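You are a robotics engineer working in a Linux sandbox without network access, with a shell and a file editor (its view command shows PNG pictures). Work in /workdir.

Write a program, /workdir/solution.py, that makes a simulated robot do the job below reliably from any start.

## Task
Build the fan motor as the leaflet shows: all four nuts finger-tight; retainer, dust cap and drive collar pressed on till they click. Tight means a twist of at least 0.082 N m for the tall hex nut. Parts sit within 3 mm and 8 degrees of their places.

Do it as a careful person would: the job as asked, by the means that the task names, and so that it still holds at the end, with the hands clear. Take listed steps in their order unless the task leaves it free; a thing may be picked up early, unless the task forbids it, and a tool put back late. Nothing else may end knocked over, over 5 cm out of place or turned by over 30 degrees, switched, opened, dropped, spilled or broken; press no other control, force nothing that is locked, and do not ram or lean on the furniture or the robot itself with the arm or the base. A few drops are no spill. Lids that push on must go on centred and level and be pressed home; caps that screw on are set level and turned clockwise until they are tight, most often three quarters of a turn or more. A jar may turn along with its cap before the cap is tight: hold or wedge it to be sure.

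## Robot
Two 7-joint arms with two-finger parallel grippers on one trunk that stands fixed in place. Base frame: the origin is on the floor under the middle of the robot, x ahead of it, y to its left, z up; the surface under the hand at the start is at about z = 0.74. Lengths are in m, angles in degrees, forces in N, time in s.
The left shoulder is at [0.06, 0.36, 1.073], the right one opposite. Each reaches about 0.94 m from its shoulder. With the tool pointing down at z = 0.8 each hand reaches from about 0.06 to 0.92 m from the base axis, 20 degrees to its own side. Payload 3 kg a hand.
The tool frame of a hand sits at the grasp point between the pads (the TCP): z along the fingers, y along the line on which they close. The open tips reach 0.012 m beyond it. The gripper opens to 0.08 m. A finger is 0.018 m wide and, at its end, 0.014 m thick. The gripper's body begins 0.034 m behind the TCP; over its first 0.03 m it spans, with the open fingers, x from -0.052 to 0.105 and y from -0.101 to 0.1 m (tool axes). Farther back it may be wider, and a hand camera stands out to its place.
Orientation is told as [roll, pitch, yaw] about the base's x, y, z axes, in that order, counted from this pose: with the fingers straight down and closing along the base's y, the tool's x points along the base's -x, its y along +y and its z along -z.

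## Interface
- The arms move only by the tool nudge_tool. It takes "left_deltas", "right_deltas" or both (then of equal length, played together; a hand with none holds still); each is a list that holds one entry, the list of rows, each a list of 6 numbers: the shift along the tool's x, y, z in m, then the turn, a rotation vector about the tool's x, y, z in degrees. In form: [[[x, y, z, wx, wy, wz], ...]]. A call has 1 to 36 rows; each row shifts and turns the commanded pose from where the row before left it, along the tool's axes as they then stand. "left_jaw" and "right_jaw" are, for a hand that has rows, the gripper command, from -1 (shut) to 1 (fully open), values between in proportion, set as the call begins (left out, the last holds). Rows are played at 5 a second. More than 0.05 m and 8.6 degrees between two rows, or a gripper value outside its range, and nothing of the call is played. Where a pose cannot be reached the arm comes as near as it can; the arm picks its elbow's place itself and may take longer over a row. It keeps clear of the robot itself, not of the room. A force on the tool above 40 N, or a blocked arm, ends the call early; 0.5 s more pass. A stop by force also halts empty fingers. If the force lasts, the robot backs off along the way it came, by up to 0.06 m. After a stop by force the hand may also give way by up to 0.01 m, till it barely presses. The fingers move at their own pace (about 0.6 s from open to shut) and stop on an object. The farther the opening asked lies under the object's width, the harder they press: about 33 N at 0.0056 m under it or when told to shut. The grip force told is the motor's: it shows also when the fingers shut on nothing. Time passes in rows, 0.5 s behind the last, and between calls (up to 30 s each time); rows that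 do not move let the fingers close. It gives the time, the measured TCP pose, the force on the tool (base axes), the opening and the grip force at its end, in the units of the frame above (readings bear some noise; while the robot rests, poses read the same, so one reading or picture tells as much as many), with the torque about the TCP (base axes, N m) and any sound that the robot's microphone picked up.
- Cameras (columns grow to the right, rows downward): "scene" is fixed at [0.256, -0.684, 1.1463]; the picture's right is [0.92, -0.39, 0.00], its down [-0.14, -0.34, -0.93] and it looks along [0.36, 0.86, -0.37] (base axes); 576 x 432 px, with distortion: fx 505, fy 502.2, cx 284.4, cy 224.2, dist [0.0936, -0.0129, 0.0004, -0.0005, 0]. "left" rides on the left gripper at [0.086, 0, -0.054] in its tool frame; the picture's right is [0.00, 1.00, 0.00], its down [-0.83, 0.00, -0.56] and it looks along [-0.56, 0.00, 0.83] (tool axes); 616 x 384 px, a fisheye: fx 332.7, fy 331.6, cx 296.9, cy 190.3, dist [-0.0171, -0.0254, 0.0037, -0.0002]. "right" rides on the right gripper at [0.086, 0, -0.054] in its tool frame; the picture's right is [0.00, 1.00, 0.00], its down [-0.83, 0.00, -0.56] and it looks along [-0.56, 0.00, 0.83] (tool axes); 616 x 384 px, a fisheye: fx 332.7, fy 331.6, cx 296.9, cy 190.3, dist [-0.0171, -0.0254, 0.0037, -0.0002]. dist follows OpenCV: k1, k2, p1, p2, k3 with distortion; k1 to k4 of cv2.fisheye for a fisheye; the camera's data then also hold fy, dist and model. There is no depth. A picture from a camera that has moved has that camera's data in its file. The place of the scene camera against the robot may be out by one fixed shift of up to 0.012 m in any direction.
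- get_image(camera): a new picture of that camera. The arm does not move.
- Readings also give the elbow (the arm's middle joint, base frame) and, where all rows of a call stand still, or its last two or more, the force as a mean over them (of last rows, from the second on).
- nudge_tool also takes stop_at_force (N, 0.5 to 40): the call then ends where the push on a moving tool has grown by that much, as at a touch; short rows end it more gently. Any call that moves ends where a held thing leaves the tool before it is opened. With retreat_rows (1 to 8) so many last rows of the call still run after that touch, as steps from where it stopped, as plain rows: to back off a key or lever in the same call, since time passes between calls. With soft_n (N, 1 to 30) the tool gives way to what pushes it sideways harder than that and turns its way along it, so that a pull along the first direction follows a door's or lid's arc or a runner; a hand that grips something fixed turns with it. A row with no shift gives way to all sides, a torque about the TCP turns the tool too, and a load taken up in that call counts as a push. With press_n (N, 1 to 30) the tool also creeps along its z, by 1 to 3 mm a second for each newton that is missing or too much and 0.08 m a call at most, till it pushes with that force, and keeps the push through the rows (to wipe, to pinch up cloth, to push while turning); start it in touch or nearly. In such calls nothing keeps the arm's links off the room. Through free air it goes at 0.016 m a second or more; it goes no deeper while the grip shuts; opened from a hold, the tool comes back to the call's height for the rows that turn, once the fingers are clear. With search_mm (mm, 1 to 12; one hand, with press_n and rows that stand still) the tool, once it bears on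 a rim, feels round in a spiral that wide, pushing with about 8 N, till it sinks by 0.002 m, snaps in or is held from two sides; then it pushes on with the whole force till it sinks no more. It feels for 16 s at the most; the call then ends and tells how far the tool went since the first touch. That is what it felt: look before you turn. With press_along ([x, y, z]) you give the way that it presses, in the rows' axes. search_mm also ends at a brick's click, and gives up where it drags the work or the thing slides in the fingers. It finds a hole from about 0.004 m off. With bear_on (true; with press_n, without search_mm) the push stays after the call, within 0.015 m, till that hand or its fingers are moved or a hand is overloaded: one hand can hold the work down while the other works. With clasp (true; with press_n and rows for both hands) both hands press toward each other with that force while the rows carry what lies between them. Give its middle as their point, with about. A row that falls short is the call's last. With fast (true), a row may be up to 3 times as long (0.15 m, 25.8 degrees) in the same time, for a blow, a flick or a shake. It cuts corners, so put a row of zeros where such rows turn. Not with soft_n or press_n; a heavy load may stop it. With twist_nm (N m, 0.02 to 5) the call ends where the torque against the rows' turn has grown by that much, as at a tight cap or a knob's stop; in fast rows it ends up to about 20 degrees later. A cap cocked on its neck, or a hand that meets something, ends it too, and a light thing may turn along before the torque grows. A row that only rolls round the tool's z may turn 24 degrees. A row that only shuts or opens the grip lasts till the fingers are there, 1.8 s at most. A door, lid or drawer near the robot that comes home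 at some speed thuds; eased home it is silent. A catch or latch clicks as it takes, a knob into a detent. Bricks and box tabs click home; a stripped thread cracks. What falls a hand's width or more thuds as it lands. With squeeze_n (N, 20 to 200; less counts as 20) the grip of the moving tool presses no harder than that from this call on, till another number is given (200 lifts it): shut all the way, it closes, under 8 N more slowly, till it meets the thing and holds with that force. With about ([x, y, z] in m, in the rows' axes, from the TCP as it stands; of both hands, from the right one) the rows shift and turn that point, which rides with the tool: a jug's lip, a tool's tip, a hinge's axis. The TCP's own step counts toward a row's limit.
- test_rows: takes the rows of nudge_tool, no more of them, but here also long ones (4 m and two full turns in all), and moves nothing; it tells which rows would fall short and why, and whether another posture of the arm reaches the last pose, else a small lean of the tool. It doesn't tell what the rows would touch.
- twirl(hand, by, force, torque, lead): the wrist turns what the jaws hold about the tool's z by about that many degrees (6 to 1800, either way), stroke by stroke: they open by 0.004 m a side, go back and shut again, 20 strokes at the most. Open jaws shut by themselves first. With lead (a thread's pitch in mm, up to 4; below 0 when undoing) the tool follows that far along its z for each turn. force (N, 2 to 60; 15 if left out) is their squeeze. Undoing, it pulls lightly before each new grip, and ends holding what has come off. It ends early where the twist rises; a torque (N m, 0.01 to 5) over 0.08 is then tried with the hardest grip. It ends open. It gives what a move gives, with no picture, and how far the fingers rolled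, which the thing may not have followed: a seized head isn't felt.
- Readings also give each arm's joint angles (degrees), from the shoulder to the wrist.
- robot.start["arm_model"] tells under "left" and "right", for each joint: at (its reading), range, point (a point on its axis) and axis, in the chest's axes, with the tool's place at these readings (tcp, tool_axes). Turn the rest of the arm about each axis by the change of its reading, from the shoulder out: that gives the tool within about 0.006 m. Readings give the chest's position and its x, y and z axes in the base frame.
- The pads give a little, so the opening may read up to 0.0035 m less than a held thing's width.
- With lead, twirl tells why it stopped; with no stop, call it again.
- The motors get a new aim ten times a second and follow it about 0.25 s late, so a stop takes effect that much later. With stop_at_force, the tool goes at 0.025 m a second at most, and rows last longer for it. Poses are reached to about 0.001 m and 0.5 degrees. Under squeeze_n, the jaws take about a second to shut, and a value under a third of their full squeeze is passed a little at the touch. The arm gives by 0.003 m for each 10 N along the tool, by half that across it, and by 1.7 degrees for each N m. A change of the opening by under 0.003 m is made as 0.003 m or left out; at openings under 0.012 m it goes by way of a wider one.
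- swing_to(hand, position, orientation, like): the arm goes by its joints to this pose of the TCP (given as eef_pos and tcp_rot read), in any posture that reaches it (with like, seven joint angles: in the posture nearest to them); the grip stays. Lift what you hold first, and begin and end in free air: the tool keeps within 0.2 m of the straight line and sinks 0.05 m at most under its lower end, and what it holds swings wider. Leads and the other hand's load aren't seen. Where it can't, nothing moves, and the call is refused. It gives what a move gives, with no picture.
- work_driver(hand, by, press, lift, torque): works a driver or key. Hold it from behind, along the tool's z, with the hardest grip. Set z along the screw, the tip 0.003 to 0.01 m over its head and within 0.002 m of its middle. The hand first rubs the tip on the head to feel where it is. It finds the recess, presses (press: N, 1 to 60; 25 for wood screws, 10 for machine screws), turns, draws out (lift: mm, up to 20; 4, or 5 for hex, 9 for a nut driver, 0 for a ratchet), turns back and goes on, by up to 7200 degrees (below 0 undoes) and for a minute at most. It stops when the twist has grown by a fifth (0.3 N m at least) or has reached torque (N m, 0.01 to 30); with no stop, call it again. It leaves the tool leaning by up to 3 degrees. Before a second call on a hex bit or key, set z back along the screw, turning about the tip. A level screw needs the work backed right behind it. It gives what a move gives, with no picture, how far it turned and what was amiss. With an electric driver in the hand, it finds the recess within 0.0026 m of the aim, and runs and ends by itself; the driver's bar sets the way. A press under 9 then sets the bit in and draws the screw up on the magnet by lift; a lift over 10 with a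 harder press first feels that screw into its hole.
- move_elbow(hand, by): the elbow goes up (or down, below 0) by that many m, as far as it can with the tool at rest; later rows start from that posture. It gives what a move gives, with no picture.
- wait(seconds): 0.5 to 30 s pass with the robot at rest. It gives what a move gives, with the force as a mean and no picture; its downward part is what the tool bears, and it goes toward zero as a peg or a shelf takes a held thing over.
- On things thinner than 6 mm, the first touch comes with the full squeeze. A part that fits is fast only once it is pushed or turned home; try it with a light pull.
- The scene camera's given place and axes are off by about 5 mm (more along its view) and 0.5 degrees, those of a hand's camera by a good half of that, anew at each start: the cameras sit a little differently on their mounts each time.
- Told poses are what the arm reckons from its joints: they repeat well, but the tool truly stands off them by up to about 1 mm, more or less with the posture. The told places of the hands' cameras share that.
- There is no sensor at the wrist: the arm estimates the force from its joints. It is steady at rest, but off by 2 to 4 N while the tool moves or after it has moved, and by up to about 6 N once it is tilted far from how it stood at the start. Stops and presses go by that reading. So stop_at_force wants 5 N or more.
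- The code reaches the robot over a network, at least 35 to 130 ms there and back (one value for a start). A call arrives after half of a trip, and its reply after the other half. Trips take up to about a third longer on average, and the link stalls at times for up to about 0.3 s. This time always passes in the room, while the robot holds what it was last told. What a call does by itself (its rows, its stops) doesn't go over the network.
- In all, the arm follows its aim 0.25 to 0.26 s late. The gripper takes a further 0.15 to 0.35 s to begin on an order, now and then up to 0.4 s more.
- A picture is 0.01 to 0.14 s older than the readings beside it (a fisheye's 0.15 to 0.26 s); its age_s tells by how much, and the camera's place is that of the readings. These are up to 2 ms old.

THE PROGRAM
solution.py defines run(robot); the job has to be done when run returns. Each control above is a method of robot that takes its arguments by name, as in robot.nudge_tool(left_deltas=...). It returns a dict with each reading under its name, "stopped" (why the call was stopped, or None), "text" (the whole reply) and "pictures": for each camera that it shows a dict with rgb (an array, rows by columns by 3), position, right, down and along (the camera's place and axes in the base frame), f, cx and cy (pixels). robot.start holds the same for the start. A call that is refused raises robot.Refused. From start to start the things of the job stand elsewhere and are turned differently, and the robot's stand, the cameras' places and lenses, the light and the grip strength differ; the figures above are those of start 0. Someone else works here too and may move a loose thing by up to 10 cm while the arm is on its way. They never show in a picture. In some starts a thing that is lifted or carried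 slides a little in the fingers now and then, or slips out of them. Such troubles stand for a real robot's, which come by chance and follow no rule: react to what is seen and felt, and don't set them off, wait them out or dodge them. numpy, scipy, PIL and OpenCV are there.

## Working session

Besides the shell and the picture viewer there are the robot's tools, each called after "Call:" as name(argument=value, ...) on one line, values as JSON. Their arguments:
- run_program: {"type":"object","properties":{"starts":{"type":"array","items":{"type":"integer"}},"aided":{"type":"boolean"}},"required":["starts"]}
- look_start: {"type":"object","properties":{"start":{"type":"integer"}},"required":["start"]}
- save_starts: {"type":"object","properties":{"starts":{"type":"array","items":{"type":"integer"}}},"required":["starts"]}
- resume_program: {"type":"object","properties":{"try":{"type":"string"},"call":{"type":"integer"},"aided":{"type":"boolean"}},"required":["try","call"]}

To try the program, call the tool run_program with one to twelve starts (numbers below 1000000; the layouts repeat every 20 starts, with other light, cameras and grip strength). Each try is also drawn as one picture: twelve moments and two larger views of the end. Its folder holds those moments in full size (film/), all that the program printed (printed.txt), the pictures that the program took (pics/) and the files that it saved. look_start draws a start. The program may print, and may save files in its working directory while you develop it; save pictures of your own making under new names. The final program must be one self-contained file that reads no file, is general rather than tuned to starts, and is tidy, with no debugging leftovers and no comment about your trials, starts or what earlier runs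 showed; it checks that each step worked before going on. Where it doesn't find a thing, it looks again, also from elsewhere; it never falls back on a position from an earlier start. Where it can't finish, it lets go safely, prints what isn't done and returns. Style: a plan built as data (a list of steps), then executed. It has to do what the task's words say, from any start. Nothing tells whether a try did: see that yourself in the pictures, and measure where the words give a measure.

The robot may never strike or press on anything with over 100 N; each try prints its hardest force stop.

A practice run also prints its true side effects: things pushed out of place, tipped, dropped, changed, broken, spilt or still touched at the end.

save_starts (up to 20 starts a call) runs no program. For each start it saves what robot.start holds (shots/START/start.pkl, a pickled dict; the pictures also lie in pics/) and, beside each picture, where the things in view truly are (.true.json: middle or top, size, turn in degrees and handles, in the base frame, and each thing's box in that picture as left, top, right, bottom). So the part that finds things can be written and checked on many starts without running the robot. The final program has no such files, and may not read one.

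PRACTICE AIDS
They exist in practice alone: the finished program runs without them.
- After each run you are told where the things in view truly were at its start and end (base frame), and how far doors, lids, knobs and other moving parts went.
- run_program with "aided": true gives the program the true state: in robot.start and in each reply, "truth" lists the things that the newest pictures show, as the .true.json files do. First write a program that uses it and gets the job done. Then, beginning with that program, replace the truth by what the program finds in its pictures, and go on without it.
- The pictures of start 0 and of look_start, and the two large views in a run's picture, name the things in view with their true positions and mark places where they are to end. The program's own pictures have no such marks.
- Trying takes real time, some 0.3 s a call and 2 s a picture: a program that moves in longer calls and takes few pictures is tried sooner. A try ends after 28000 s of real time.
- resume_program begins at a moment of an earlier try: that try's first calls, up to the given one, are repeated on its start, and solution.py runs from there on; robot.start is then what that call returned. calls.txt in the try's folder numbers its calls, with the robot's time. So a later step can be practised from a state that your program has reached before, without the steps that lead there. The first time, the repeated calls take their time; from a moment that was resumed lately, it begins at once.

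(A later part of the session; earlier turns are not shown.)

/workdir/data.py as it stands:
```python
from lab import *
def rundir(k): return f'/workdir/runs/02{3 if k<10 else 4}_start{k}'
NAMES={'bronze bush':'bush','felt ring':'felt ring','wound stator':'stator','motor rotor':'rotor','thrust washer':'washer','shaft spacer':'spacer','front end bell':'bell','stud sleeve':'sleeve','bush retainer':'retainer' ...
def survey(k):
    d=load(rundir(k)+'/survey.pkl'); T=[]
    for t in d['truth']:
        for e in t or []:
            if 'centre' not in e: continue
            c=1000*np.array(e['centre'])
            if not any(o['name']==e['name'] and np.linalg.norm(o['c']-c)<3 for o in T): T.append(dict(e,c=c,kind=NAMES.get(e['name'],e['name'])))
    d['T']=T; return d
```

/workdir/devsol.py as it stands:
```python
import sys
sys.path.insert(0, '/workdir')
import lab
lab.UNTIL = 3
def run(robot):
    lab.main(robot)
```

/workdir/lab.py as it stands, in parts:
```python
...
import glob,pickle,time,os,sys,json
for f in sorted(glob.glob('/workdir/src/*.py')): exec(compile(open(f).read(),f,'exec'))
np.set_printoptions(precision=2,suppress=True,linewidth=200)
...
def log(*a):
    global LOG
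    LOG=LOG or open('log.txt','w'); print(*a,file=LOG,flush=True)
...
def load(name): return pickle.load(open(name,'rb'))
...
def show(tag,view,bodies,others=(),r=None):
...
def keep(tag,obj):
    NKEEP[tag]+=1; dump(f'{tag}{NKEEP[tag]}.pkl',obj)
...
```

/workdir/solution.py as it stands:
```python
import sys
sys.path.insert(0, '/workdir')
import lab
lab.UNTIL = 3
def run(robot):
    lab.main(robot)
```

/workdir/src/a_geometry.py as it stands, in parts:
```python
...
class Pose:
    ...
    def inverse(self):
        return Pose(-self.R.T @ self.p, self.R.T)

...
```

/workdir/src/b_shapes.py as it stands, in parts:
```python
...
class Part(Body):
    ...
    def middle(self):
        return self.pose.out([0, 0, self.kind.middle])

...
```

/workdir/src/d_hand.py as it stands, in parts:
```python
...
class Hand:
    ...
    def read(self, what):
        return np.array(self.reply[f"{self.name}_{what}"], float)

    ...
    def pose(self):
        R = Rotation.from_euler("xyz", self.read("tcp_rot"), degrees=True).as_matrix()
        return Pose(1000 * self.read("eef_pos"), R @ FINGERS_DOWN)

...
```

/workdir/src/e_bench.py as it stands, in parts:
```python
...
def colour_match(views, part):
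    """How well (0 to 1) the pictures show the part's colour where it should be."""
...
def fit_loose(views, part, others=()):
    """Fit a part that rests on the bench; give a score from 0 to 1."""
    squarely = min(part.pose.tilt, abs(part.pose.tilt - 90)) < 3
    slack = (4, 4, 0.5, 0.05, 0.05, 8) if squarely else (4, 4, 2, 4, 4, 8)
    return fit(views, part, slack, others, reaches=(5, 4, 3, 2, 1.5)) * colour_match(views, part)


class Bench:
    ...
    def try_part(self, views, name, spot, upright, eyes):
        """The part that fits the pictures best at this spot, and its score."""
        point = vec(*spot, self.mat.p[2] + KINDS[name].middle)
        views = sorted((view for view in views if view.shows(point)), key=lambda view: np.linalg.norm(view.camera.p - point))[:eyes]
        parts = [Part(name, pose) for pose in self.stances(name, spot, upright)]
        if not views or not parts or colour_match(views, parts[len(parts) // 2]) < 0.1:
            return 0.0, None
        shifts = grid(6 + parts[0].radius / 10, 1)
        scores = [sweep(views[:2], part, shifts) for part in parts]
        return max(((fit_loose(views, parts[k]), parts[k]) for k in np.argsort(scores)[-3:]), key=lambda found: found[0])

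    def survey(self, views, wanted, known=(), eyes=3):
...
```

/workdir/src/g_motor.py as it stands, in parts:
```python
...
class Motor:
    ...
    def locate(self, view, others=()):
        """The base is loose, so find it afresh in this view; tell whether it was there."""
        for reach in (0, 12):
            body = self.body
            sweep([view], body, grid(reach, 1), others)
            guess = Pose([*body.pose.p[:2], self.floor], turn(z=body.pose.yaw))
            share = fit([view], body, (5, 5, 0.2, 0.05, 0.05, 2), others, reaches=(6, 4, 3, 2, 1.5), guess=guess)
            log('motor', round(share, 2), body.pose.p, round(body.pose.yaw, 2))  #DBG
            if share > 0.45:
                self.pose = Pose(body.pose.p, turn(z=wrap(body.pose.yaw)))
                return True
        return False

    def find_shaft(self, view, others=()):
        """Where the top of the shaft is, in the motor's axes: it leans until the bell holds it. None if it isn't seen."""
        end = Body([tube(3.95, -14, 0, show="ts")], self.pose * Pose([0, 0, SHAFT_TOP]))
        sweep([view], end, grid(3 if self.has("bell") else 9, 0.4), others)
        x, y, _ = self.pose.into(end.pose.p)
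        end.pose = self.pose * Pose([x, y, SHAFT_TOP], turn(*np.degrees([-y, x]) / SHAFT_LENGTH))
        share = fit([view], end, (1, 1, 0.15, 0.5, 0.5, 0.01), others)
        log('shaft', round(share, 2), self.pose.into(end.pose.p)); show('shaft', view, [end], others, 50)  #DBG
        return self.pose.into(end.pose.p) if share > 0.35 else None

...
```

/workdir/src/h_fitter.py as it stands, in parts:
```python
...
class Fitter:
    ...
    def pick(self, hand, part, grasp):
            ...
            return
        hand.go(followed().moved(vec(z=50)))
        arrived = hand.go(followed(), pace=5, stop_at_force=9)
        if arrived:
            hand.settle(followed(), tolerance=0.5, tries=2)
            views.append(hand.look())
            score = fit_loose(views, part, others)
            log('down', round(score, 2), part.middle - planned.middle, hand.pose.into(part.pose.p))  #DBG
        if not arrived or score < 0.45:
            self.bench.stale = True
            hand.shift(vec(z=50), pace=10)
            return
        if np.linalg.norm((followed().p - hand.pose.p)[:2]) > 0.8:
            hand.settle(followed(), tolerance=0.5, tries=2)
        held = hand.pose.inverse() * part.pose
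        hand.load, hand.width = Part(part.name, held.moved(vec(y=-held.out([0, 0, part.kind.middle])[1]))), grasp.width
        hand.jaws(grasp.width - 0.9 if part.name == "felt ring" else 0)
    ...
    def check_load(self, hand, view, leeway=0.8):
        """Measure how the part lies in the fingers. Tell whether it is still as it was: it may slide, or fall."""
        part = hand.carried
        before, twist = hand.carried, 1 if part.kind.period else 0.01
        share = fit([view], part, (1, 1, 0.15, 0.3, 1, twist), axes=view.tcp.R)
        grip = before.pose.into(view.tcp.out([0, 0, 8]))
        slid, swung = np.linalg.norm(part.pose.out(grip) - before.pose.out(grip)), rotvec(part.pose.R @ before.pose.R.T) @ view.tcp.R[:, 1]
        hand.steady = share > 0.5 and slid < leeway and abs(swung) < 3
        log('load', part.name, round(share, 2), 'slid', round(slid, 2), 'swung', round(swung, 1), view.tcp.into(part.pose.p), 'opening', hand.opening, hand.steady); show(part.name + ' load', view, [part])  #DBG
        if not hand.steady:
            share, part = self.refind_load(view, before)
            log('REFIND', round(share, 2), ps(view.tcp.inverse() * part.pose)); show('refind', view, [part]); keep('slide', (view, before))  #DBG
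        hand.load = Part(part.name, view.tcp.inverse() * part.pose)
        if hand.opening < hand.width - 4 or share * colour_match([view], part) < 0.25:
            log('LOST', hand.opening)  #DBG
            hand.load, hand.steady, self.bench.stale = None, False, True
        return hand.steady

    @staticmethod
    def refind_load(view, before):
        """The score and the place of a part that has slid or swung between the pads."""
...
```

```bash
cd /workdir; grep '^inventory' runs/026_start0/log.txt | head -2; sed -n '/^CHOICE/,$p' runs/026_start0/log.txt | head -8 | cut -c1-200;  grep -n -B12 -A4 '^LOST' runs/026_start0/log.txt | head -24| cut -c1-200; grep -rh "'left_jaw': -0.4[0-9]\|'right_jaw': -0.4[0-9]" runs/0[01]*/log.txt | head -5 | cut -c1-200
```

```text
inventory Counter() [('bell', [627.0, -50.0, 759.0], 0, 0.72), ('stator', [478.0, 180.0, 773.0], 0, 0.65), ('rotor', [741.0, 182.0, 776.0], 0, 0.61), ('cap', [455.0, 102.0, 753.0], 0, 0.82), ('retainer', [585.0, 312.0, 753.0], 0, 0.76), ('felt ring', [569.0, 469.0, 753.0], 0, 0.87), ('felt ring', [536.0, -0.0, 753.0], 0, 0.83), ('collar', [763.0, -156.0, 754.0], 0, 0.82), ('washer', [496.0, 400.0, 757.0], 0, 0.71), ('sleeve', [428.0, 6.0, 758.0], 0, 0.8), ('sleeve', [672.0, 7.0, 758.0], 0, 0.79), ('nut', [730.0, 48.0, 755.0], 0, 0.78), ('bush', [652.0, -132.0, 755.0], 0, 0.77), ('sleeve', [702.0, 105.0, 757.0], 0, 0.75), ('bush', [530.0, 106.0, 755.0], 0, 0.75), ('sleeve', [567.0, -216.0, 757.0], 0, 0.74), ('nut', [600.0, -249.0, 753.0], 0, 0.72), ('nut', [533.0, -190.0, 754.0], 0, 0.68), ('spacer', [642.0, 199.0, 754.0], 0, 0.68), ('nut', [440.0, -168.0, 754.0], 0, 0.64)]
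inventory Counter() [('stator', [478.0, 180.0, 773.0], 0, 0.67), ('bell', [627.0, -50.0, 759.0], 0, 0.66), ('rotor', [741.0, 182.0, 776.0], 0, 0.6), ('cap', [455.0, 102.0, 753.0], 0, 0.78), ('retainer', [585.0, 312.0, 753.0], 0, 0.72), ('felt ring', [569.0, 469.0, 753.0], 0, 0.8), ('felt ring', [535.0, -0.0, 752.0], 0, 0.78), ('collar', [763.0, -155.0, 754.0], 0, 0.78), ('washer', [496.0, 400.0, 757.0], 0, 0.74), ('sleeve', [567.0, -216.0, 757.0], 0, 0.87), ('bush', [652.0, -132.0, 755.0], 0, 0.79), ('nut', [600.0, -249.0, 753.0], 0, 0.79), ('nut', [533.0, -190.0, 753.0], 0, 0.71), ('sleeve', [702.0, 105.0, 758.0], 0, 0.71), ('bush', [531.0, 106.0, 755.0], 0, 0.69), ('spacer', [642.0, 199.0, 755.0], 0, 0.69), ('nut', [730.0, 48.0, 754.0], 0, 0.69), ('sleeve', [672.0, 7.0, 758.0], 0, 0.68), ('sleeve', [427.0, 6.0, 758.0], 0, 0.68), ('nut', [440.0, -168.0, 754.0], 0, 0.66)]
CHOICE bush [530.47 106.05 755.43] 0 left [0. 0.] True 0.0
 #96 l  [529.4, 106.2, 854.0] [0.0, 0.1, 0.1] F [-1.2, -1.6, 0.3] Mz -0.01 o 28.3 0.1 {'left_jaw': -0.3} 
 #97 l  [530.1, 106.8, 822.9] [0.0, 0.2, -0.1] F [-2.6, -1.9, -0.9] Mz -0.04 o 28.3 0.1  
hover 0.37 [-0.04  0.5  -0.41] [-0.   -0.01 -2.77]
   [ov00]
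 #99 l  [516.8, 100.1, 899.6] [0.0, 19.9, -0.3] F [-0.7, 0.3, -0.1] Mz -0.27 o 20.6 0.1 {'left_jaw': -0.5} 
 #100 l  [516.9, 100.0, 899.5] [0.1, 20.0, -0.3] F [-0.7, 0.1, -0.2] Mz -0.33 o 20.6 0.1  
 #102 l  [627.7, 99.1, 899.8] [0.2, 10.0, -0.1] F [0.4, 0.2, -1.2] Mz -0.22 o 20.6 0.0 {'left_jaw': -0.5} 
156-hover 0.66 [ 0.26  0.09 -0.55] [ 0.   -0.01 -0.32]
157-   [ov00]
158- #209 l  [530.7, 106.0, 817.0] [0.0, -0.1, -0.1] F [-1.7, -0.8, 0.9] Mz -0.08 o 28.3 0.0  
159- #210 l  [531.1, 106.2, 767.5] [-0.1, -0.1, -0.2] F [0.4, 0.2, 0.5] Mz -0.15 o 28.3 0.1 {'stop_at_force': 9} 
160- #211 l  [531.2, 106.3, 767.5] [-0.1, -0.1, -0.2] F [0.2, 0.4, 0.2] Mz -0.09 o 28.3 0.0  
161-down 0.52 [-0.62  0.12  0.82] [ 0.97 -0.14 18.92]
162- #213 l  [530.6, 106.5, 769.4] [-0.1, -0.1, -0.2] F [0.4, 1.2, 1.0] Mz -0.05 o 28.3 0.0  
163- #214 l  [529.7, 105.9, 769.0] [-0.1, -0.1, -0.2] F [-0.3, 0.9, 0.8] Mz -0.15 o 28.3 0.1  
164- #215 l  [529.8, 105.9, 769.1] [-0.1, -0.1, -0.2] F [-0.1, 0.9, 0.9] Mz -0.15 o 12.3 33.0 {'left_jaw': -1.0} 
165- #216 l  [529.8, 106.0, 808.8] [-0.1, -0.1, -0.2] F [-2.9, -0.9, 0.1] Mz -0.29 o 12.3 32.6  
166-load bush 0.58 slid 0.55 swung 1.1 [-0.82  0.14 20.49] opening 12.3 True
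167-   [ov00]
168:LOST 12.3
169- #218 l  [529.5, 106.3, 814.8] [0.0, -0.1, -0.2] F [-1.5, -0.9, -1.1] Mz -0.49 o 12.3 32.4  
170- #219 l  [517.2, 99.7, 900.2] [0.1, 20.0, -50.0] F [-1.3, -1.3, -1.0] Mz -0.19 o 20.3 0.0 {'left_jaw': -0.5} 
171- #220 l  [517.3, 99.8, 900.0] [0.1, 20.0, -49.9] F [-1.2, -1.1, -1.0] Mz -0.18 o 20.3 0.1  
172- #222 l  [627.6, 99.7, 900.8] [-0.1, 10.2, -49.9] F [0.6, 0.8, -1.3] Mz -0.23 o 20.3 0.0 {'left_jaw': -0.5} 
--
255- #330 l  [482.3, 37.2, 813.3] [0.2, -30.0, -9.5] F [-1.6, -1.2, -0.2] Mz 0.06 o 28.3 0.1  
256- #331 l  [482.0, 38.8, 763.8] [0.2, -30.0, -9.4] F [-3.0, -1.2, -0.5] Mz 0.08 o 28.3 0.1 {'stop_at_force': 9} 
257- #332 l  [481.8, 38.8, 763.3] [0.2, -30.0, -9.4] F [-3.7, -1.7, 0.5] Mz -0.07 o 28.0 0.0  
258- #333 l  [482.7, 38.3, 763.3] [0.1, -30.0, -9.9] F [-2.9, -1.0, 0.6] Mz -0.14 o 28.0 0.1  
259-down 0.49 [ 0.67 -0.03 -0.76] [-4.05  0.02 12.91]
260- #335 l  [481.6, 38.6, 764.2] [0.2, -29.9, -9.9] F [-2.6, -1.8, -0.1] Mz 0.1 o 28.3 0.0  
 #94 r  [535.4, 0.1, 763.7] [0.1, 0.0, 0.0] F [0.8, -2.3, 0.1] Mz 0.2 o 22.4 0.8 {'right_jaw': -0.43} ['stops so far: 1, the hardest at 40 N']
 #34 r  [535.2, 0.4, 763.1] [0.0, 0.1, 0.0] F [1.4, -0.2, 1.2] Mz 0.14 o 22.4 1.0 {'right_jaw': -0.44} 
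 #4 r  [615.1, 78.2, 834.3] [-0.1, 0.1, 80.1] F [1.3, -1.8, 0.2] Mz 0.07 o 21.3 0.1 {'right_jaw': -0.47} 
 #6 r  [615.2, 78.7, 834.3] [-0.2, 0.2, 80.4] F [1.6, -1.4, 2.3] Mz 0.03 o 21.3 0.1 {'right_jaw': -0.47} 
 #8 r  [614.9, 78.8, 834.4] [-0.3, 0.3, 80.1] F [-0.2, -0.9, 1.8] Mz 0.09 o 21.3 0.1 {'right_jaw': -0.47} 
```

```bash
cd /workdir; python3 - <<'E'
def rep(f,a,b,n=1):
    s=open(f).read(); assert s.count(a)>=1,(f,a); open(f,'w').write(s.replace(a,b))
e='src/e_bench.py'; h='src/h_fitter.py'
rep(e,'''    """Fit a part that rests on the bench; give a score from 0 to 1."""
    squarely = min(part.pose.tilt, abs(part.pose.tilt - 90)) < 3
    slack = (4, 4, 0.5, 0.05, 0.05, 8) if squarely else (4, 4, 2, 4, 4, 8)
    return fit(views, part, slack, others, reaches=(5, 4, 3, 2, 1.5)) * colour_match(views, part)
''','''    """Fit a part that rests on the bench; give the share of its edges that is met."""
    squarely = min(part.pose.tilt, abs(part.pose.tilt - 90)) < 3
    slack = (4, 4, 0.02, 0.02, 0.02, 8) if squarely else (4, 4, 2, 4, 4, 8)
    return fit(views, part, slack, others, reaches=(5, 4, 3, 2, 1.5))
''')
rep(e,'''        return max(((fit_loose(views, parts[k]), parts[k]) for k in np.argsort(scores)[-3:]), key=lambda found: found[0])
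''','''        found = [(fit_loose(views, parts[k]) * colour_match(views, parts[k]), parts[k]) for k in np.argsort(scores)[-3:]]
        return max(found, key=lambda pair: pair[0])
''')
rep(h,"if not arrived or score < 0.45:","if not arrived or score < 0.35:")
rep(h,"(1, 1, 0.15, 0.3, 1, twist)","(1, 1, 0.03, 0.3, 1, twist)")
rep(h,'''        if not hand.steady:
            share, part = self.refind_load(view, before)
            log('REFIND', round(share, 2), ps(view.tcp.inverse() * part.pose)); show('refind', view, [part]); keep('slide', (view, before))  #DBG
        hand.load = Part(part.name, view.tcp.inverse() * part.pose)
        if hand.opening < hand.width - 4 or share * colour_match([view], part) < 0.25:
            log('LOST', hand.opening)  #DBG
            hand.load, hand.steady, self.bench.stale = None, False, True
''','''        if not hand.steady:
            share, part = self.refind_load(view, before)
            log('REFIND', round(share, 2), ps(view.tcp.inverse() * part.pose)); show('refind', view, [part]); keep('slide', (view, before))  #DBG
        if share > 0.4:
            hand.load = Part(part.name, view.tcp.inverse() * part.pose)
        else:
            self.bench.stale = True
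        if hand.opening < hand.width - 4:
            log('LOST', hand.opening)  #DBG
            hand.load, hand.steady, self.bench.stale = None, False, True
''')
rep('src/g_motor.py',"(5, 5, 0.2, 0.05, 0.05, 2)","(5, 5, 0.02, 0.02, 0.02, 2)")
rep('src/g_motor.py',"(1, 1, 0.15, 0.5, 0.5, 0.01)","(1, 1, 0.03, 0.5, 0.5, 0.01)")
E
cat t1.py
```

```text
from data import *
from collections import Counter
def one(k):
    d=load(f'v/s{k}.pkl'); t=time.time(); B=Bench(*find_mat(d['views'],748)); B.survey(d['views'],{n:K.count for n,K in KINDS.items()})
    c=Counter(p.name for p in B.parts); miss={n:K.count-c[n] for n,K in KINDS.items() if K.count-c[n]}; bad=[]
    for T in d['T']:
        e=[(np.linalg.norm((p.pose.out([0,0,53.5]) if p.name=='rotor' else p.middle)[:2]-T['c'][:2]),p) for p in B.parts if p.name==T['kind']]
        if not e: continue
        dist,p=min(e,key=lambda a:a[0])
        if dist>2.5 or abs(p.pose.tilt-(T.get('tilt') or 0))>6: bad.append((T['kind'],T['c'].round().tolist(),T.get('tilt'),round(dist,1),round(p.pose.tilt)))
    dump(f'v/b{k}.pkl',B)
    return f"{k} {time.time()-t:.0f}s miss {miss} bad {bad} low {[(p.name,round(p.score,2),p.middle.round().tolist(),round(p.pose.tilt)) for p in B.parts if p.score<.62 or p.pose.tilt>3]}"
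if __name__=='__main__':
    from multiprocessing import Pool
    cv2.setNumThreads(1)
    with Pool(2) as P:
        for r in P.imap(one,[int(a) for a in sys.argv[1:]] or range(20)): print(r,flush=True)
```

```bash
cd /workdir; cat > rep.py <<'E'
def rep(f,a,b):
    f='/workdir/src/'+{'a':'a_geometry','b':'b_shapes','c':'c_vision','d':'d_hand','e':'e_bench','f':'f_room','g':'g_motor','h':'h_fitter'}[f]+'.py'
    s=open(f).read(); assert s.count(a)==1,(f,s.count(a),a); open(f,'w').write(s.replace(a,b))
E
python3 - <<'E'
from rep import rep
rep('e','''    squarely = min(part.pose.tilt, abs(part.pose.tilt - 90)) < 3
    slack = (4, 4, 0.02, 0.02, 0.02, 8) if squarely else (4, 4, 2, 4, 4, 8)
    return fit(views, part, slack, others, reaches=(5, 4, 3, 2, 1.5))
''','''    if min(part.pose.tilt, abs(part.pose.tilt - 90)) > 3:
        return fit(views, part, (4, 4, 2, 4, 4, 8), others, reaches=(5, 4, 3, 2, 1.5))
    resting = part.pose
    share = fit(views, part, (4, 4, 0.5, 0.02, 0.02, 8), others, reaches=(5, 4, 3, 2, 1.5))
    fit(views, part, (4, 4, 0.02, 0.02, 0.02, 8), others, reaches=(2, 1.5), guess=resting)
    return share
''')
rep('h',"log('inventory', wanted - Counter(p.name for p in self.bench.parts), [(p.name, p.middle.round().tolist(), round(p.pose.tilt), round(float(p.score), 2)) for p in self.bench.parts])","log('inventory', wanted - Counter(p.name for p in self.bench.parts), '; '.join('%s %d,%d,%d /%d %.2f' % (p.name, *p.middle.round(), p.pose.tilt, p.score) for p in self.bench.parts))")
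E
echo runs/026_start0/ck0.pkl | sed 's#^#/workdir/#' > resume.txt; sed -i 's/UNTIL = 3/UNTIL = 99/' devsol.py; cp devsol.py solution.py; sed -n 90,95p runs/026_start0/calls.txt
```

```text
90 136.8 s get_image
91 140.5 s nudge_tool
92 140.7 s get_image
93 142.8 s nudge_tool
94 142.9 s get_image
95 168.7 s test_rows
```

Call:
resume_program(try="026_start0", call=93)

```text
start 0: the program ran to its end; ended at 499 s after 235 calls; force stops 0; side effects: none; picture: runs/027_start0/film.png
truly, at the start (base frame, m): bronze bush middle [0.531, 0.106, 0.755], turned -109.0 degrees; felt ring middle [0.57, 0.469, 0.752], turned 71.0 degrees; bronze bush middle [0.652, -0.132, 0.755], turned -32.0 degrees; felt ring middle [0.536, 0.0, 0.752], turned -35.0 degrees; wound stator middle [0.479, 0.18, 0.765], turned 153.0 degrees; motor rotor middle [0.742, 0.182, 0.801], turned 45.0 degrees; thrust washer middle [0.497, 0.4, 0.757], turned -90.0 degrees; shaft spacer middle [0.642, 0.199, 0.755], turned -176.0 degrees; front end bell middle [0.627, -0.05, 0.762], turned -90.0 degrees; stud sleeve middle [0.673, 0.007, 0.757], turned -103.0 degrees; stud sleeve middle [0.428, 0.006, 0.757], turned -77.0 degrees; stud sleeve middle [0.567, -0.216, 0.757], turned 98.0 degrees; stud sleeve middle [0.702, 0.105, 0.757], turned -39.0 degrees; bush retainer middle [0.585, 0.312, 0.753], turned 135.0 degrees; tall hex nut middle [0.599, -0.249, 0.754], turned -146.0 degrees; tall hex nut middle [0.533, -0.19, 0.754], turned 160.0 degrees
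truly, at the end (base frame, m): felt ring middle [0.57, 0.469, 0.752], turned 71.0 degrees; bronze bush middle [0.652, -0.132, 0.755], turned -32.0 degrees; wound stator middle [0.637, 0.1, 0.781], turned -180.0 degrees; motor rotor middle [0.637, 0.1, 0.806], turned 46.0 degrees; thrust washer middle [0.638, 0.1, 0.792], turned -96.0 degrees; shaft spacer middle [0.638, 0.099, 0.801], turned -127.0 degrees; front end bell middle [0.627, -0.05, 0.762], turned -90.0 degrees; stud sleeve middle [0.673, 0.007, 0.757], turned -103.0 degrees; stud sleeve middle [0.428, 0.006, 0.757], turned -77.0 degrees; stud sleeve middle [0.567, -0.216, 0.757], turned 98.0 degrees; stud sleeve middle [0.702, 0.105, 0.757], turned -39.0 degrees; tall hex nut middle [0.599, -0.249, 0.754], turned -146.0 degrees; tall hex nut middle [0.533, -0.19, 0.754], turned 160.0 degrees; tall hex nut middle [0.44, -0.168, 0.754], turned 87.0 degrees; tall hex nut middle [0.731, 0.048, 0.754], turned 9.0 degrees; dust cap middle [0.456, 0.102, 0.753], turned -107.0 degrees
Stopped: the spacer does not go home. Not done: spacer, sleeve, sleeve, sleeve, sleeve, bell, nut, nut, nut, nut, bush, felt ring, cap, collar.
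```

```bash
cd /workdir; grep -v '^ #\|^   \[ov' runs/027_start0/log.txt | cut -c1-160
```

```text
STEP bush 93 142.8 119.2
CK 0 0
CHOICE bush [530.47 106.05 755.43] 0 left [0. 0.] True 0.0
hover 0.87 [ 0.16  0.26 -0.  ] [-0.   -0.   -4.01]
down 0.79 [ 0.02  0.16 -0.01] [-0.19 -0.32 19.78]
load bush 0.63 slid 0.16 swung 0.9 [-0.02  0.18 19.78] opening 12.3 True
motor 0.76 [636.59  99.95 748.23] 0.12
load bush 0.58 slid 0.1 swung 0.3 [ 0.05  0.28 19.78] opening 12.3 True
motor 0.76 [636.88 100.15 748.25] 0.13
load bush 0.63 slid 0.3 swung -0.0 [-0.25  0.33 19.78] opening 12.3 True
peck 9.0 [0 0] [-0.3   0.12 -3.73] [-1.  -1.1  0.6]
lowered [-0.33  0.22  0.47] [-0.8 -1.1  0.7] stopped in row 5 (left hand): the force on the tool changed by as much as was asked; the commanded pose now lies on
motor 0.74 [636.95 100.16 748.23] 0.29
find bush 0.88 [-0.01 -0.18  5.01] 0.3
STEP felt ring 119 181.4 119.2
CK 1 118
CHOICE felt ring [535.52  -0.01 752.77] 0 left [0. 0.] True 0.0
hover 0.8 [-0.    0.17 -0.  ] [-0.    0.   -2.13]
down 0.82 [-0.08  0.22 -0.01] [-0.22 -0.22 14.54]
load felt ring 0.77 slid 0.38 swung 0.6 [ 0.18  0.19 14.55] opening 22.4 True
motor 0.78 [636.73 100.06 748.23] 0.17
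load felt ring 0.62 slid 0.03 swung -0.1 [ 0.15  0.17 14.55] opening 22.4 True
motor 0.73 [636.64 100.05 748.24] 0.17
load felt ring 0.72 slid 0.09 swung 0.1 [ 0.08  0.22 14.56] opening 22.4 True
peck 18.7 [0 0] [ 0.38 -0.11 -3.69] [-0.9 -1.   1.7]
lowered [ 0.41 -0.31 -0.59] [-0.5 -1.6  2.1] None
motor 0.73 [636.99  99.85 748.24] 0.09
find felt ring 0.77 [ 0.34 -0.5   9.  ] 0.1
STEP retainer 146 219.9 119.2
CK 2 145
CHOICE retainer [584.97 311.7  753.18] 0 left [-0.  0.] True 0.0
hover 0.75 [-0.49  0.52  0.  ] [-0.    0.    2.65]
down 0.72 [-0.26  0.53  0.01] [-0.07  0.03 15.8 ]
load retainer 0.66 slid 0.35 swung -0.0 [ 0.24  0.15 15.81] opening 28.0 True
motor 0.76 [636.96 100.07 748.24] 0.16
load retainer 0.55 slid 0.32 swung -1.4 [-0.25  0.28 15.8 ] opening 28.0 True
motor 0.79 [636.84  99.86 748.23] 0.27
load retainer 0.72 slid 0.09 swung 1.2 [-0.16  0.33 15.8 ] opening 28.0 True
peck 18.7 [0 0] [-0.15  0.17 -3.54] [-1.1 -1.   0.7]
lowered [-0.08  0.29  1.86] [-1.2 -0.7  1.6] stopped in row 7 (left hand): the force on the tool changed by as much as was asked; the commanded pose now lies on
pressed [ 0.06  0.45 11.77] [-5.2  2.3 23.1] True
motor 0.76 [637.05  99.74 748.23] 0.61
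find retainer 0.8 [ 0.14  0.12 10.83] 0.6
STEP stator 179 269.9 119.2
CK 3 178
CHOICE stator [478.44 180.02 773.38] 0 left [-27.   0.] True 0.0
hover 0.9 [ 0.25 -0.07 -0.01] [0.   0.   0.06]
down 0.72 [ 0.29  0.12 -0.04] [ 0.75 -0.04 26.35]
load stator 0.66 slid 0.27 swung -0.2 [ 0.52  0.17 26.38] opening 57.7 True
motor 0.85 [637.29  99.74 748.24] 0.46
load stator 0.73 slid 0.05 swung -0.0 [ 0.49  0.19 26.41] opening 57.7 True
motor 0.82 [637.23  99.8  748.24] 0.51
load stator 0.69 slid 0.03 swung 0.1 [ 0.54  0.21 26.43] opening 57.7 True
peck 67.3 [0 0] [-0.07  0.7  -3.17] [-1.3  0.1 -3.8]
lowered [-0.07  0.3   0.53] [-2.4 -0.5 -1.9] stopped in row 13 (left hand): the force on the tool changed by as much as was asked; the commanded pose now lies o
motor 0.51 [637.23 100.07 748.24] 0.37
find stator 0.86 [ 0.52 -0.14 15.2 ] 0.3
STEP rotor 210 316.2 119.2
CK 4 209
CHOICE rotor [741.12 182.08 776.44] 0 left [0. 0.] True 0.0
hover 0.8 [ 0.49 -0.11 -0.  ] [-0.   -0.01  3.85]
down 0.77 [ 0.47 -0.16 -0.01] [ 0.21 -0.02 97.67]
load rotor 0.74 slid 0.89 swung -0.8 [-0.15 -0.09 97.67] opening 7.7 True
motor 0.75 [637.67  99.72 748.24] 0.52
load rotor 0.74 slid 0.16 swung -0.1 [-0.28 -0.13 97.67] opening 7.7 True
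motor 0.73 [637.45  99.72 748.23] 0.5
load rotor 0.8 slid 0.06 swung -0.1 [-0.37 -0.11 97.66] opening 7.7 True
peck 28.5 [0 0] [-0.38  0.42 -4.1 ] [-2.4 -1.  -0.8]
peck 21.3 [0 0] [ 0.18  0.38 -0.1 ] [-3.4 -0.3  8.6]
peck 21.3 [0.7 0. ] [ 0.92  0.3  -4.3 ] [-2.4 -0.8 -0.3]
peck 18.6 [0 0] [ 0.53  0.71 -3.6 ] [-2.3 -1.3 -1.1]
lowered [0.32 0.01 0.5 ] [-2.5 -1.2  1.7] None
motor 0.81 [637.33 100.11 748.23] 0.32
shaft 0.91 [ -0.39  -0.35 111.1 ]
STEP washer 250 376.5 119.2
CK 5 249
CHOICE washer [496.41 400.03 757.46] 0 left [-0.  0.] True 0.0
hover 0.79 [-0.12  0.03 -0.  ] [ 0.    0.   -1.04]
down 0.72 [-0.28  0.11 -0.01] [ 0.31 -0.19 11.14]
load washer 0.58 slid 0.6 swung -0.3 [-0.23  0.3  11.14] opening 17.8 True
motor 0.83 [637.28  99.99 748.24] 0.38
load washer 0.64 slid 0.44 swung -0.6 [-0.34 -0.13 11.14] opening 17.8 True
shaft 0.76 [ -0.44  -0.22 111.1 ]
peck 111.1 [0 0] [ 0.04 -0.16 -4.28] [-1.4 -0.9 -0.5]
lowered [ 0.    0.42 -0.08] [-0.3 -0.4  0.2] None
motor 0.83 [637.15  99.83 748.23] 0.44
find washer 0.89 [ 0.14 -0.05 42.37] 0.4
motor 0.83 [637.15 100.05 748.23] 0.44
find washer 0.95 [ 0.13  0.03 41.95] 0.4
STEP spacer 286 433.9 119.2
CK 6 285
CHOICE spacer [641.62 198.87 754.42] 0 left [-50.   0.] True 0.0
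hover 0.76 [ 0.31 -0.    0.  ] [ 0.    0.   -1.54]
down 0.7 [0.31 0.12 0.  ] [ 0.16  0.44 16.89]
load spacer 0.86 slid 0.25 swung 0.1 [-0.07  0.03 16.88] opening 12.9 True
motor 0.77 [637.52  99.94 748.23] 0.4
load spacer 0.78 slid 0.12 swung 0.2 [-0.11  0.12 16.89] opening 12.9 True
shaft 0.81 [ -0.97  -0.15 111.1 ]
peck 111.1 [0 0] [ 0.06  0.3  -4.92] [ 1.2 -2.2 -1.7]
lowered [-0.31  0.75 -1.02] [ 0.1 -1.1 -1. ] None
motor 0.77 [637.23 100.09 748.23] 0.43
find spacer 0.79 [-0.37 -0.65 46.41] 0.4
motor 0.82 [637.12 100.21 748.23] 0.3
find spacer 0.85 [-0.27 -0.72 46.26] 0.3
```

View /workdir/runs/027_start0/ov00.jpg

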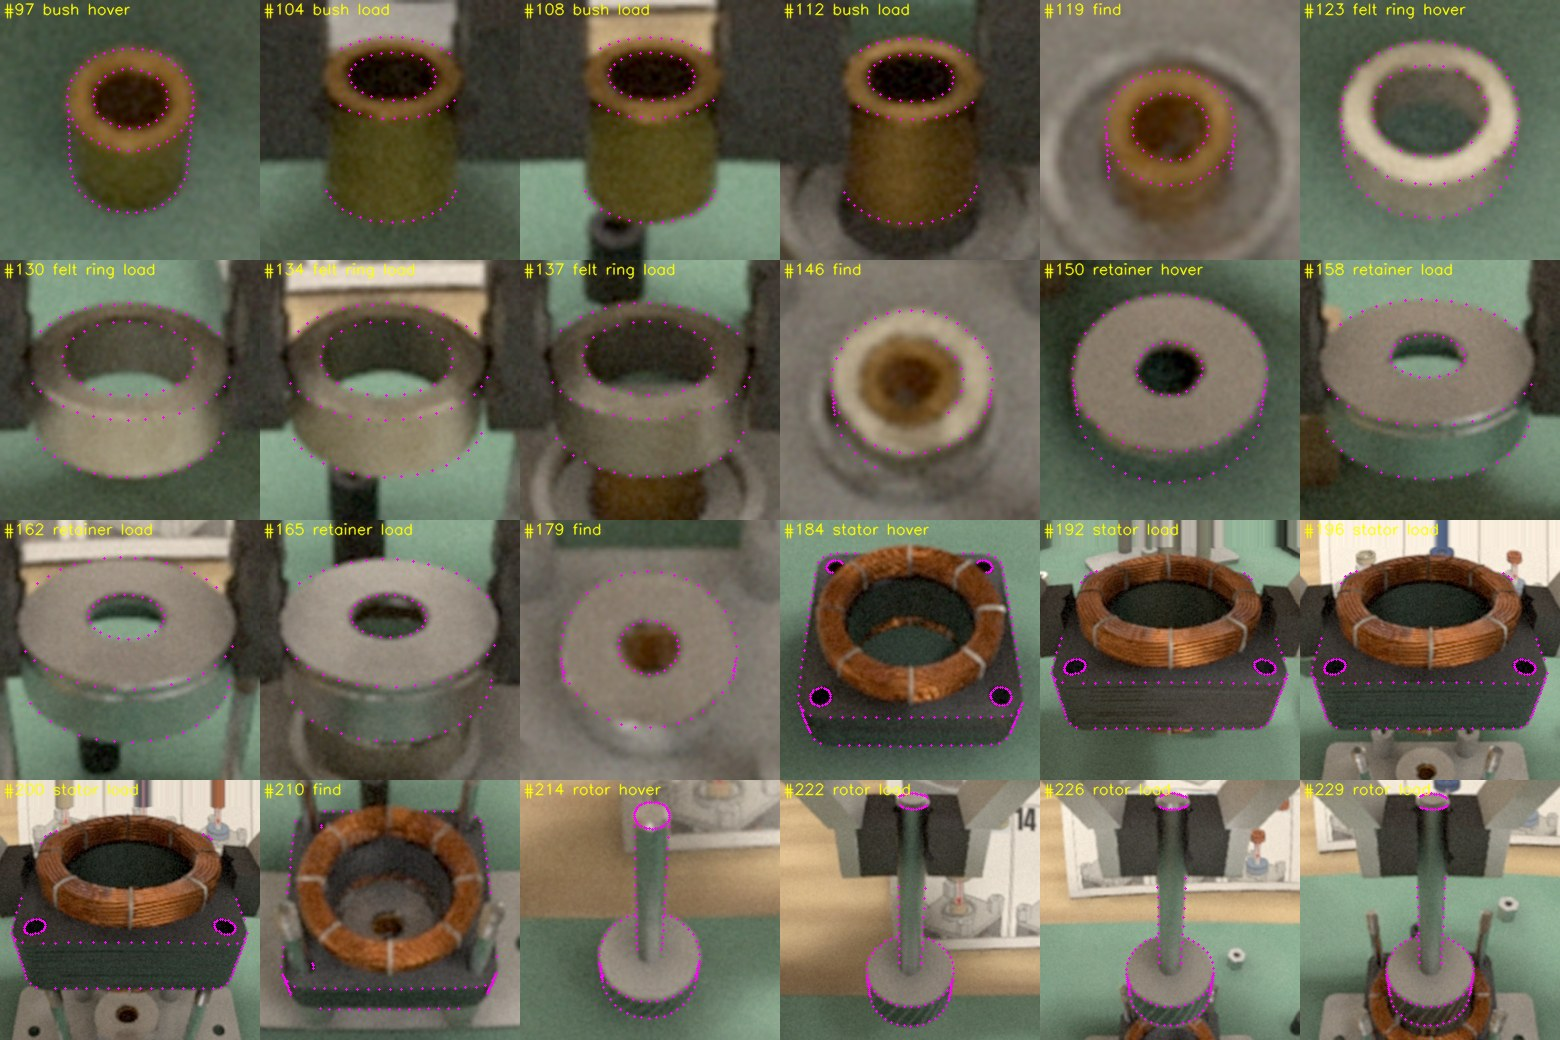

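View /workdir/runs/027_start0/ov01.jpg

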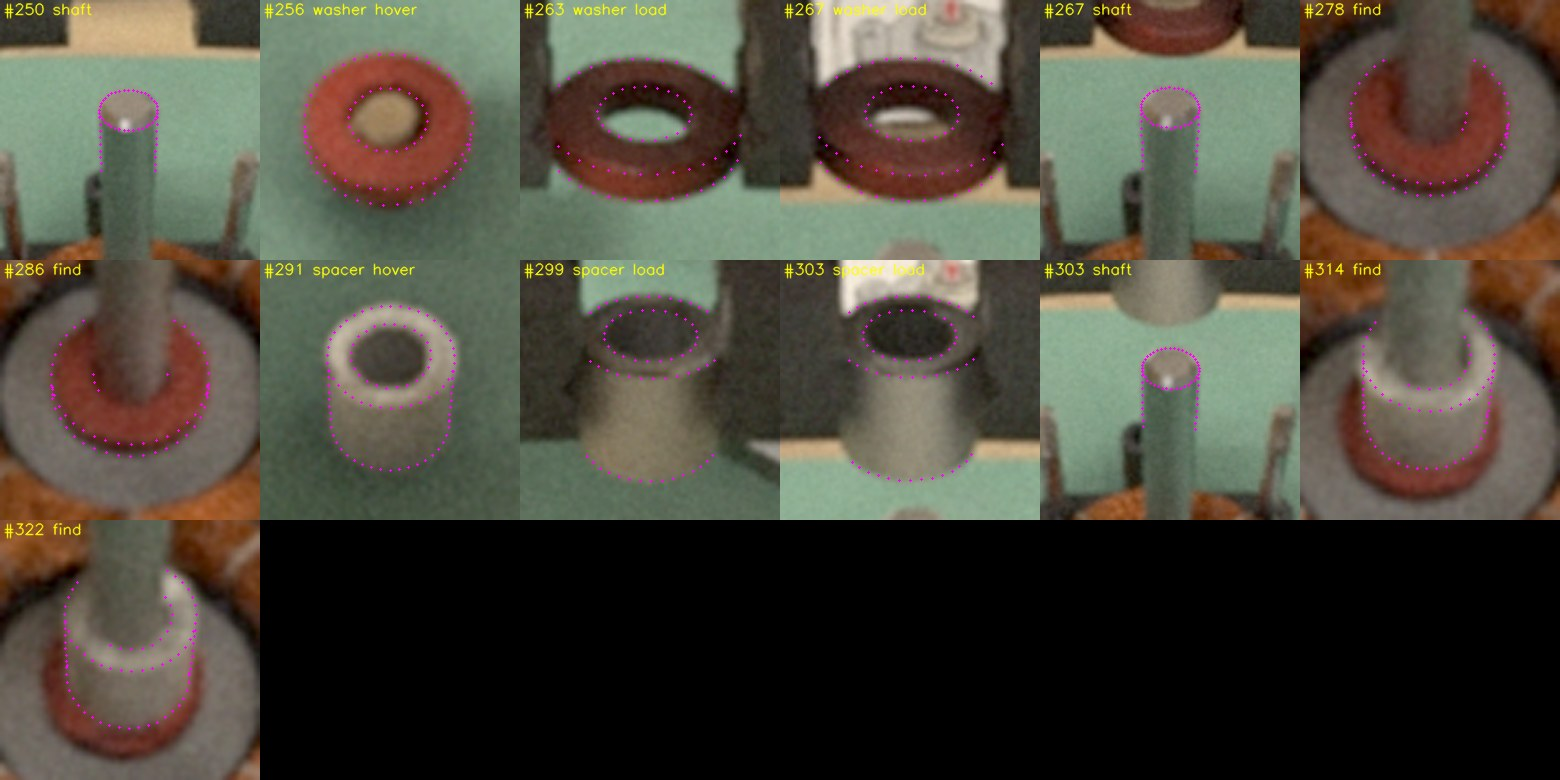

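```bash
cd /workdir; grep -rh -i "washer\|spacer" runs/0[01]*/log.txt runs/02[0-2]*/log.txt runs/0[01]*/printed.txt | grep -v "^inventory" | cut -c1-220 | head -30; grep -n "washer\|spacer" ex.py | cut -c1-220 | head; sed -n '/^STEP washer/,/^STEP spacer/p' runs/027_start0/log.txt | tail -14 | cut -c1-170; python3 -c "
from data import *
d=survey(0)
for t in d['T']: print(t['name'],t['c'].round(1),t.get('size'))"
```

```text
pick washer 0.7 [496.93 400.04 755.04] r[-0.   -0.02  0.  ] in hand [ 0.09  0.54 10.96]
placed washer 0.68 [-0.18 -0.05 40.62] r[-0.01 -0.75 -0.  ]
pick spacer 0.76 [641.51 198.96 748.38] r[ 0.    0.01 -0.  ] in hand [-2.11 -1.4  16.84]
placed spacer 0.36 [-0.04 -0.53 42.61] r[ 1.03 -0.25  0.  ]
pick spacer 0.73 [641.98 199.15 748.43] r[ 0.   -0.01 -0.  ] in hand [ 0.42  0.24 17.37]
placed spacer 0.75 [-0.32 -0.16 44.27] r[0.13 0.93 0.01]
[{'name': 'bronze bush', 'centre': [0.531, 0.106, 0.755], 'size': [0.014, 0.014, 0.014], 'yaw': -109.0, 'tilt': 0, 'foot_top_z': [0.748, 0.762]}, {'name': 'felt ring', 'centre': [0.57, 0.469, 0.752], 'size': [0.023, 0.02
4:P={'bush':(14,8.3),'felt ring':(23.2,3),'retainer':(30,4),'stator':(58.3,14),'rotor':(8,85),'washer':(19,-1),'spacer':(14,5),'sleeve':(12,9),'bell':(58.4,-1),'nut':(12.2,5),'cap':(30,4),'collar':(20,3)}
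motor 0.83 [637.15  99.83 748.23] 0.44
find washer 0.89 [ 0.14 -0.05 42.37] 0.4
   [ov01]
 #279 l  [636.4, 100.9, 885.1] [0.1, -0.2, 0.6] F [-2.0, -1.0, -1.3] Mz -0.36 o 10.9 0.0 {'left_jaw': -0.74} 
 #280 l  [637.3, 100.6, 884.6] [0.1, -0.2, 0.6] F [-1.7, 0.3, -1.3] Mz -0.1 o 10.9 0.2  
 #281 l  [636.9, 99.6, 885.0] [0.1, -0.2, 0.6] F [-0.9, 1.0, -0.6] Mz -0.19 o 10.9 0.0  
 #282 l  [637.3, 100.4, 885.1] [0.1, -0.2, 0.1] F [-0.8, 1.0, -0.2] Mz -0.12 o 10.9 0.1  
 #283 l  [637.5, 99.6, 825.8] [0.1, -0.4, 0.2] F [-0.8, -2.0, -0.3] Mz -0.05 o 10.9 0.1 {'stop_at_force': 9} ["stopped in row 18 (left hand): the force on the tool change
 #284 l  [636.6, 100.1, 825.5] [0.3, 0.1, 0.2] F [-0.4, -1.9, 0.4] Mz -0.16 o 10.9 0.0  
 #285 l  [636.8, 99.9, 885.1] [0.3, 0.1, 0.2] F [-0.1, -1.7, -0.3] Mz -0.23 o 10.9 0.0  
motor 0.83 [637.15 100.05 748.23] 0.44
find washer 0.95 [ 0.13  0.03 41.95] 0.4
   [ov01]
STEP spacer 286 433.9 119.2
bronze bush [531. 106. 755.] [0.014, 0.014, 0.014]
felt ring [570. 469. 752.] [0.023, 0.023, 0.009]
bronze bush [ 652. -132.  755.] [0.014, 0.014, 0.014]
felt ring [536.   0. 752.] [0.023, 0.023, 0.009]
wound stator [479. 180. 765.] [0.058, 0.058, 0.034]
motor rotor [742. 182. 801.] [0.033, 0.033, 0.107]
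thrust washer [497. 400. 757.] [0.019, 0.019, 0.004]
shaft spacer [642. 199. 755.] [0.014, 0.014, 0.014]
front end bell [627. -50. 762.] [0.058, 0.058, 0.012]
stud sleeve [673.   7. 757.] [0.012, 0.012, 0.019]
stud sleeve [428.   6. 757.] [0.012, 0.012, 0.019]
stud sleeve [ 567. -216.  757.] [0.012, 0.012, 0.019]
stud sleeve [702. 105. 757.] [0.012, 0.012, 0.019]
bush retainer [585. 312. 753.] [0.03, 0.03, 0.01]
tall hex nut [ 599. -249.  754.] [0.012, 0.014, 0.012]
tall hex nut [ 533. -190.  754.] [0.012, 0.014, 0.012]
```

```bash
cd /workdir; grep -l "placed washer\|placed spacer" runs/*/log.txt; ls shots/0 shots/0/pics; python3 -c "
import json,glob
for f in glob.glob('shots/0/pics/*scene*.true.json'): print(json.dumps(json.load(open(f)))[:700])
"; for d in runs/01*; do grep -h "'name'" $d/log.txt $d/printed.txt 2>/dev/null | python3 -c "
import sys,re
for l in sys.stdin:
    for m in re.finditer(r\"\{'name': '(thrust washer|shaft spacer|motor rotor)'[^}]*\}\",l): print('$d',m.group(0)[:200])
"; done | tail -12
```

```text
runs/013_start0/log.txt
runs/015_start0/log.txt
shots/0:
pics
start.pkl

shots/0/pics:
000_left.json
000_left.png
000_left.true.json
000_right.json
000_right.png
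000_right.true.json
000_scene.json
000_scene.png
000_scene.true.json
{"time_s": 0.0, "things": [{"name": "bronze bush", "centre": [0.531, 0.106, 0.755], "size": [0.014, 0.014, 0.014], "yaw": -109.0, "tilt": 0, "foot_top_z": [0.748, 0.762], "box": [254, 258, 262, 268]}, {"name": "felt ring", "centre": [0.57, 0.469, 0.752], "size": [0.023, 0.023, 0.009], "yaw": 71.0, "tilt": 0, "foot_top_z": [0.748, 0.757], "box": [217, 201, 226, 206]}, {"name": "bronze bush", "centre": [0.652, -0.132, 0.755], "size": [0.014, 0.014, 0.014], "yaw": -32.0, "tilt": 0, "foot_top_z": [0.748, 0.762], "box": [386, 305, 396, 318]}, {"name": "felt ring", "centre": [0.536, 0.0, 0.752], "size": [0.023, 0.023, 0.009], "yaw": -35.0, "tilt": 0, "foot_top_z": [0.748, 0.757], "box": [277, 284,
```

View /workdir/runs/027_start0/film.png

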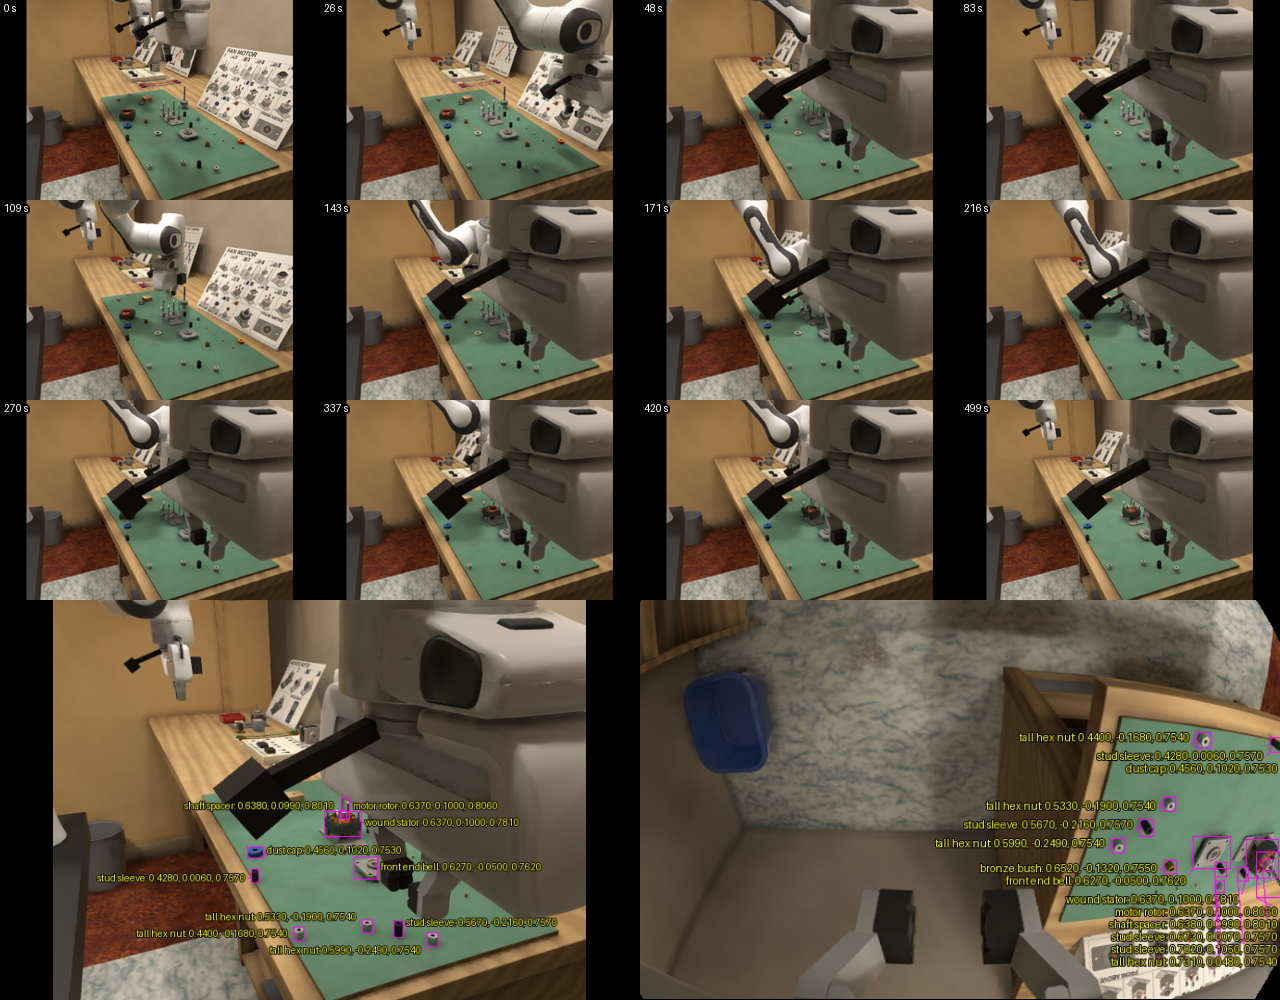

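```bash
cd /workdir; ls runs/013_start0 runs/015_start0 | head -60; grep -n -B8 -A1 "placed washer" runs/013_start0/log.txt | cut -c1-200; ls runs/013_start0/pics | tail -30 | tr '\n' ' '; grep -l "thrust washer" -r runs/01[3-9]_start0 runs/02[0-2]_start0 | head
```

```text
runs/013_start0:
calls.txt
film
film.png
log.txt
o.png
pics
printed.txt
s3.pkl
s4.pkl
s5.pkl
s6.pkl
s7.pkl
solution.py
views.pkl

runs/015_start0:
calls.txt
film
film.png
log.txt
o.png
pics
printed.txt
s7.pkl
s80.pkl
s81.pkl
s82.pkl
solution.py
views.pkl
136- #108 l  [637.6, 100.8, 864.3] [0.1, -0.1, 0.0] F [-0.8, -1.8, -0.2] Mz -0.12 o 17.8 33.2  
137-PECK [0 0] from [ -0.26   0.06 111.19] to [ -0.15  -0.1  105.59] F [-0.1 -0.3 -0.1]
138-inserted True
139- #109 l  [637.8, 100.7, 828.3] [0.0, -0.1, 0.0] F [-1.1, -1.6, 0.8] Mz -0.02 o 17.8 33.4 {'stop_at_force': 5} 
140-down True foot [-0.19 -0.46 69.59]
141- #110 l  [637.7, 100.7, 828.2] [0.0, -0.1, 0.0] F [-1.2, -1.6, 0.7] Mz -0.02 o 24.8 0.1 {'left_jaw': -0.38} 
142- #111 l  [637.7, 101.1, 884.9] [0.1, -0.1, 0.0] F [-1.2, -0.8, 0.8] Mz -0.37 o 24.8 0.1  
143-base 0.87 [638.12 101.39 747.78] r[-0.25  0.12 -0.13]
144:placed washer 0.68 [-0.18 -0.05 40.62] r[-0.01 -0.75 -0.  ]
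145-SAVED s6 112
195_left.json 195_left.png 197_left.json 197_left.png 202_left.json 202_left.png 206_left.json 206_left.png 208_left.json 208_left.png 212_left.json 212_left.png 218_left.json 218_left.png 227_left.json 227_left.png 229_left.json 229_left.png 234_left.json 234_left.png 243_left.json 243_left.png 245_left.json 245_left.png 250_left.json 250_left.png 256_left.json 256_left.png 298_left.json 298_left.png runs/022_start0/survey.pkl
```

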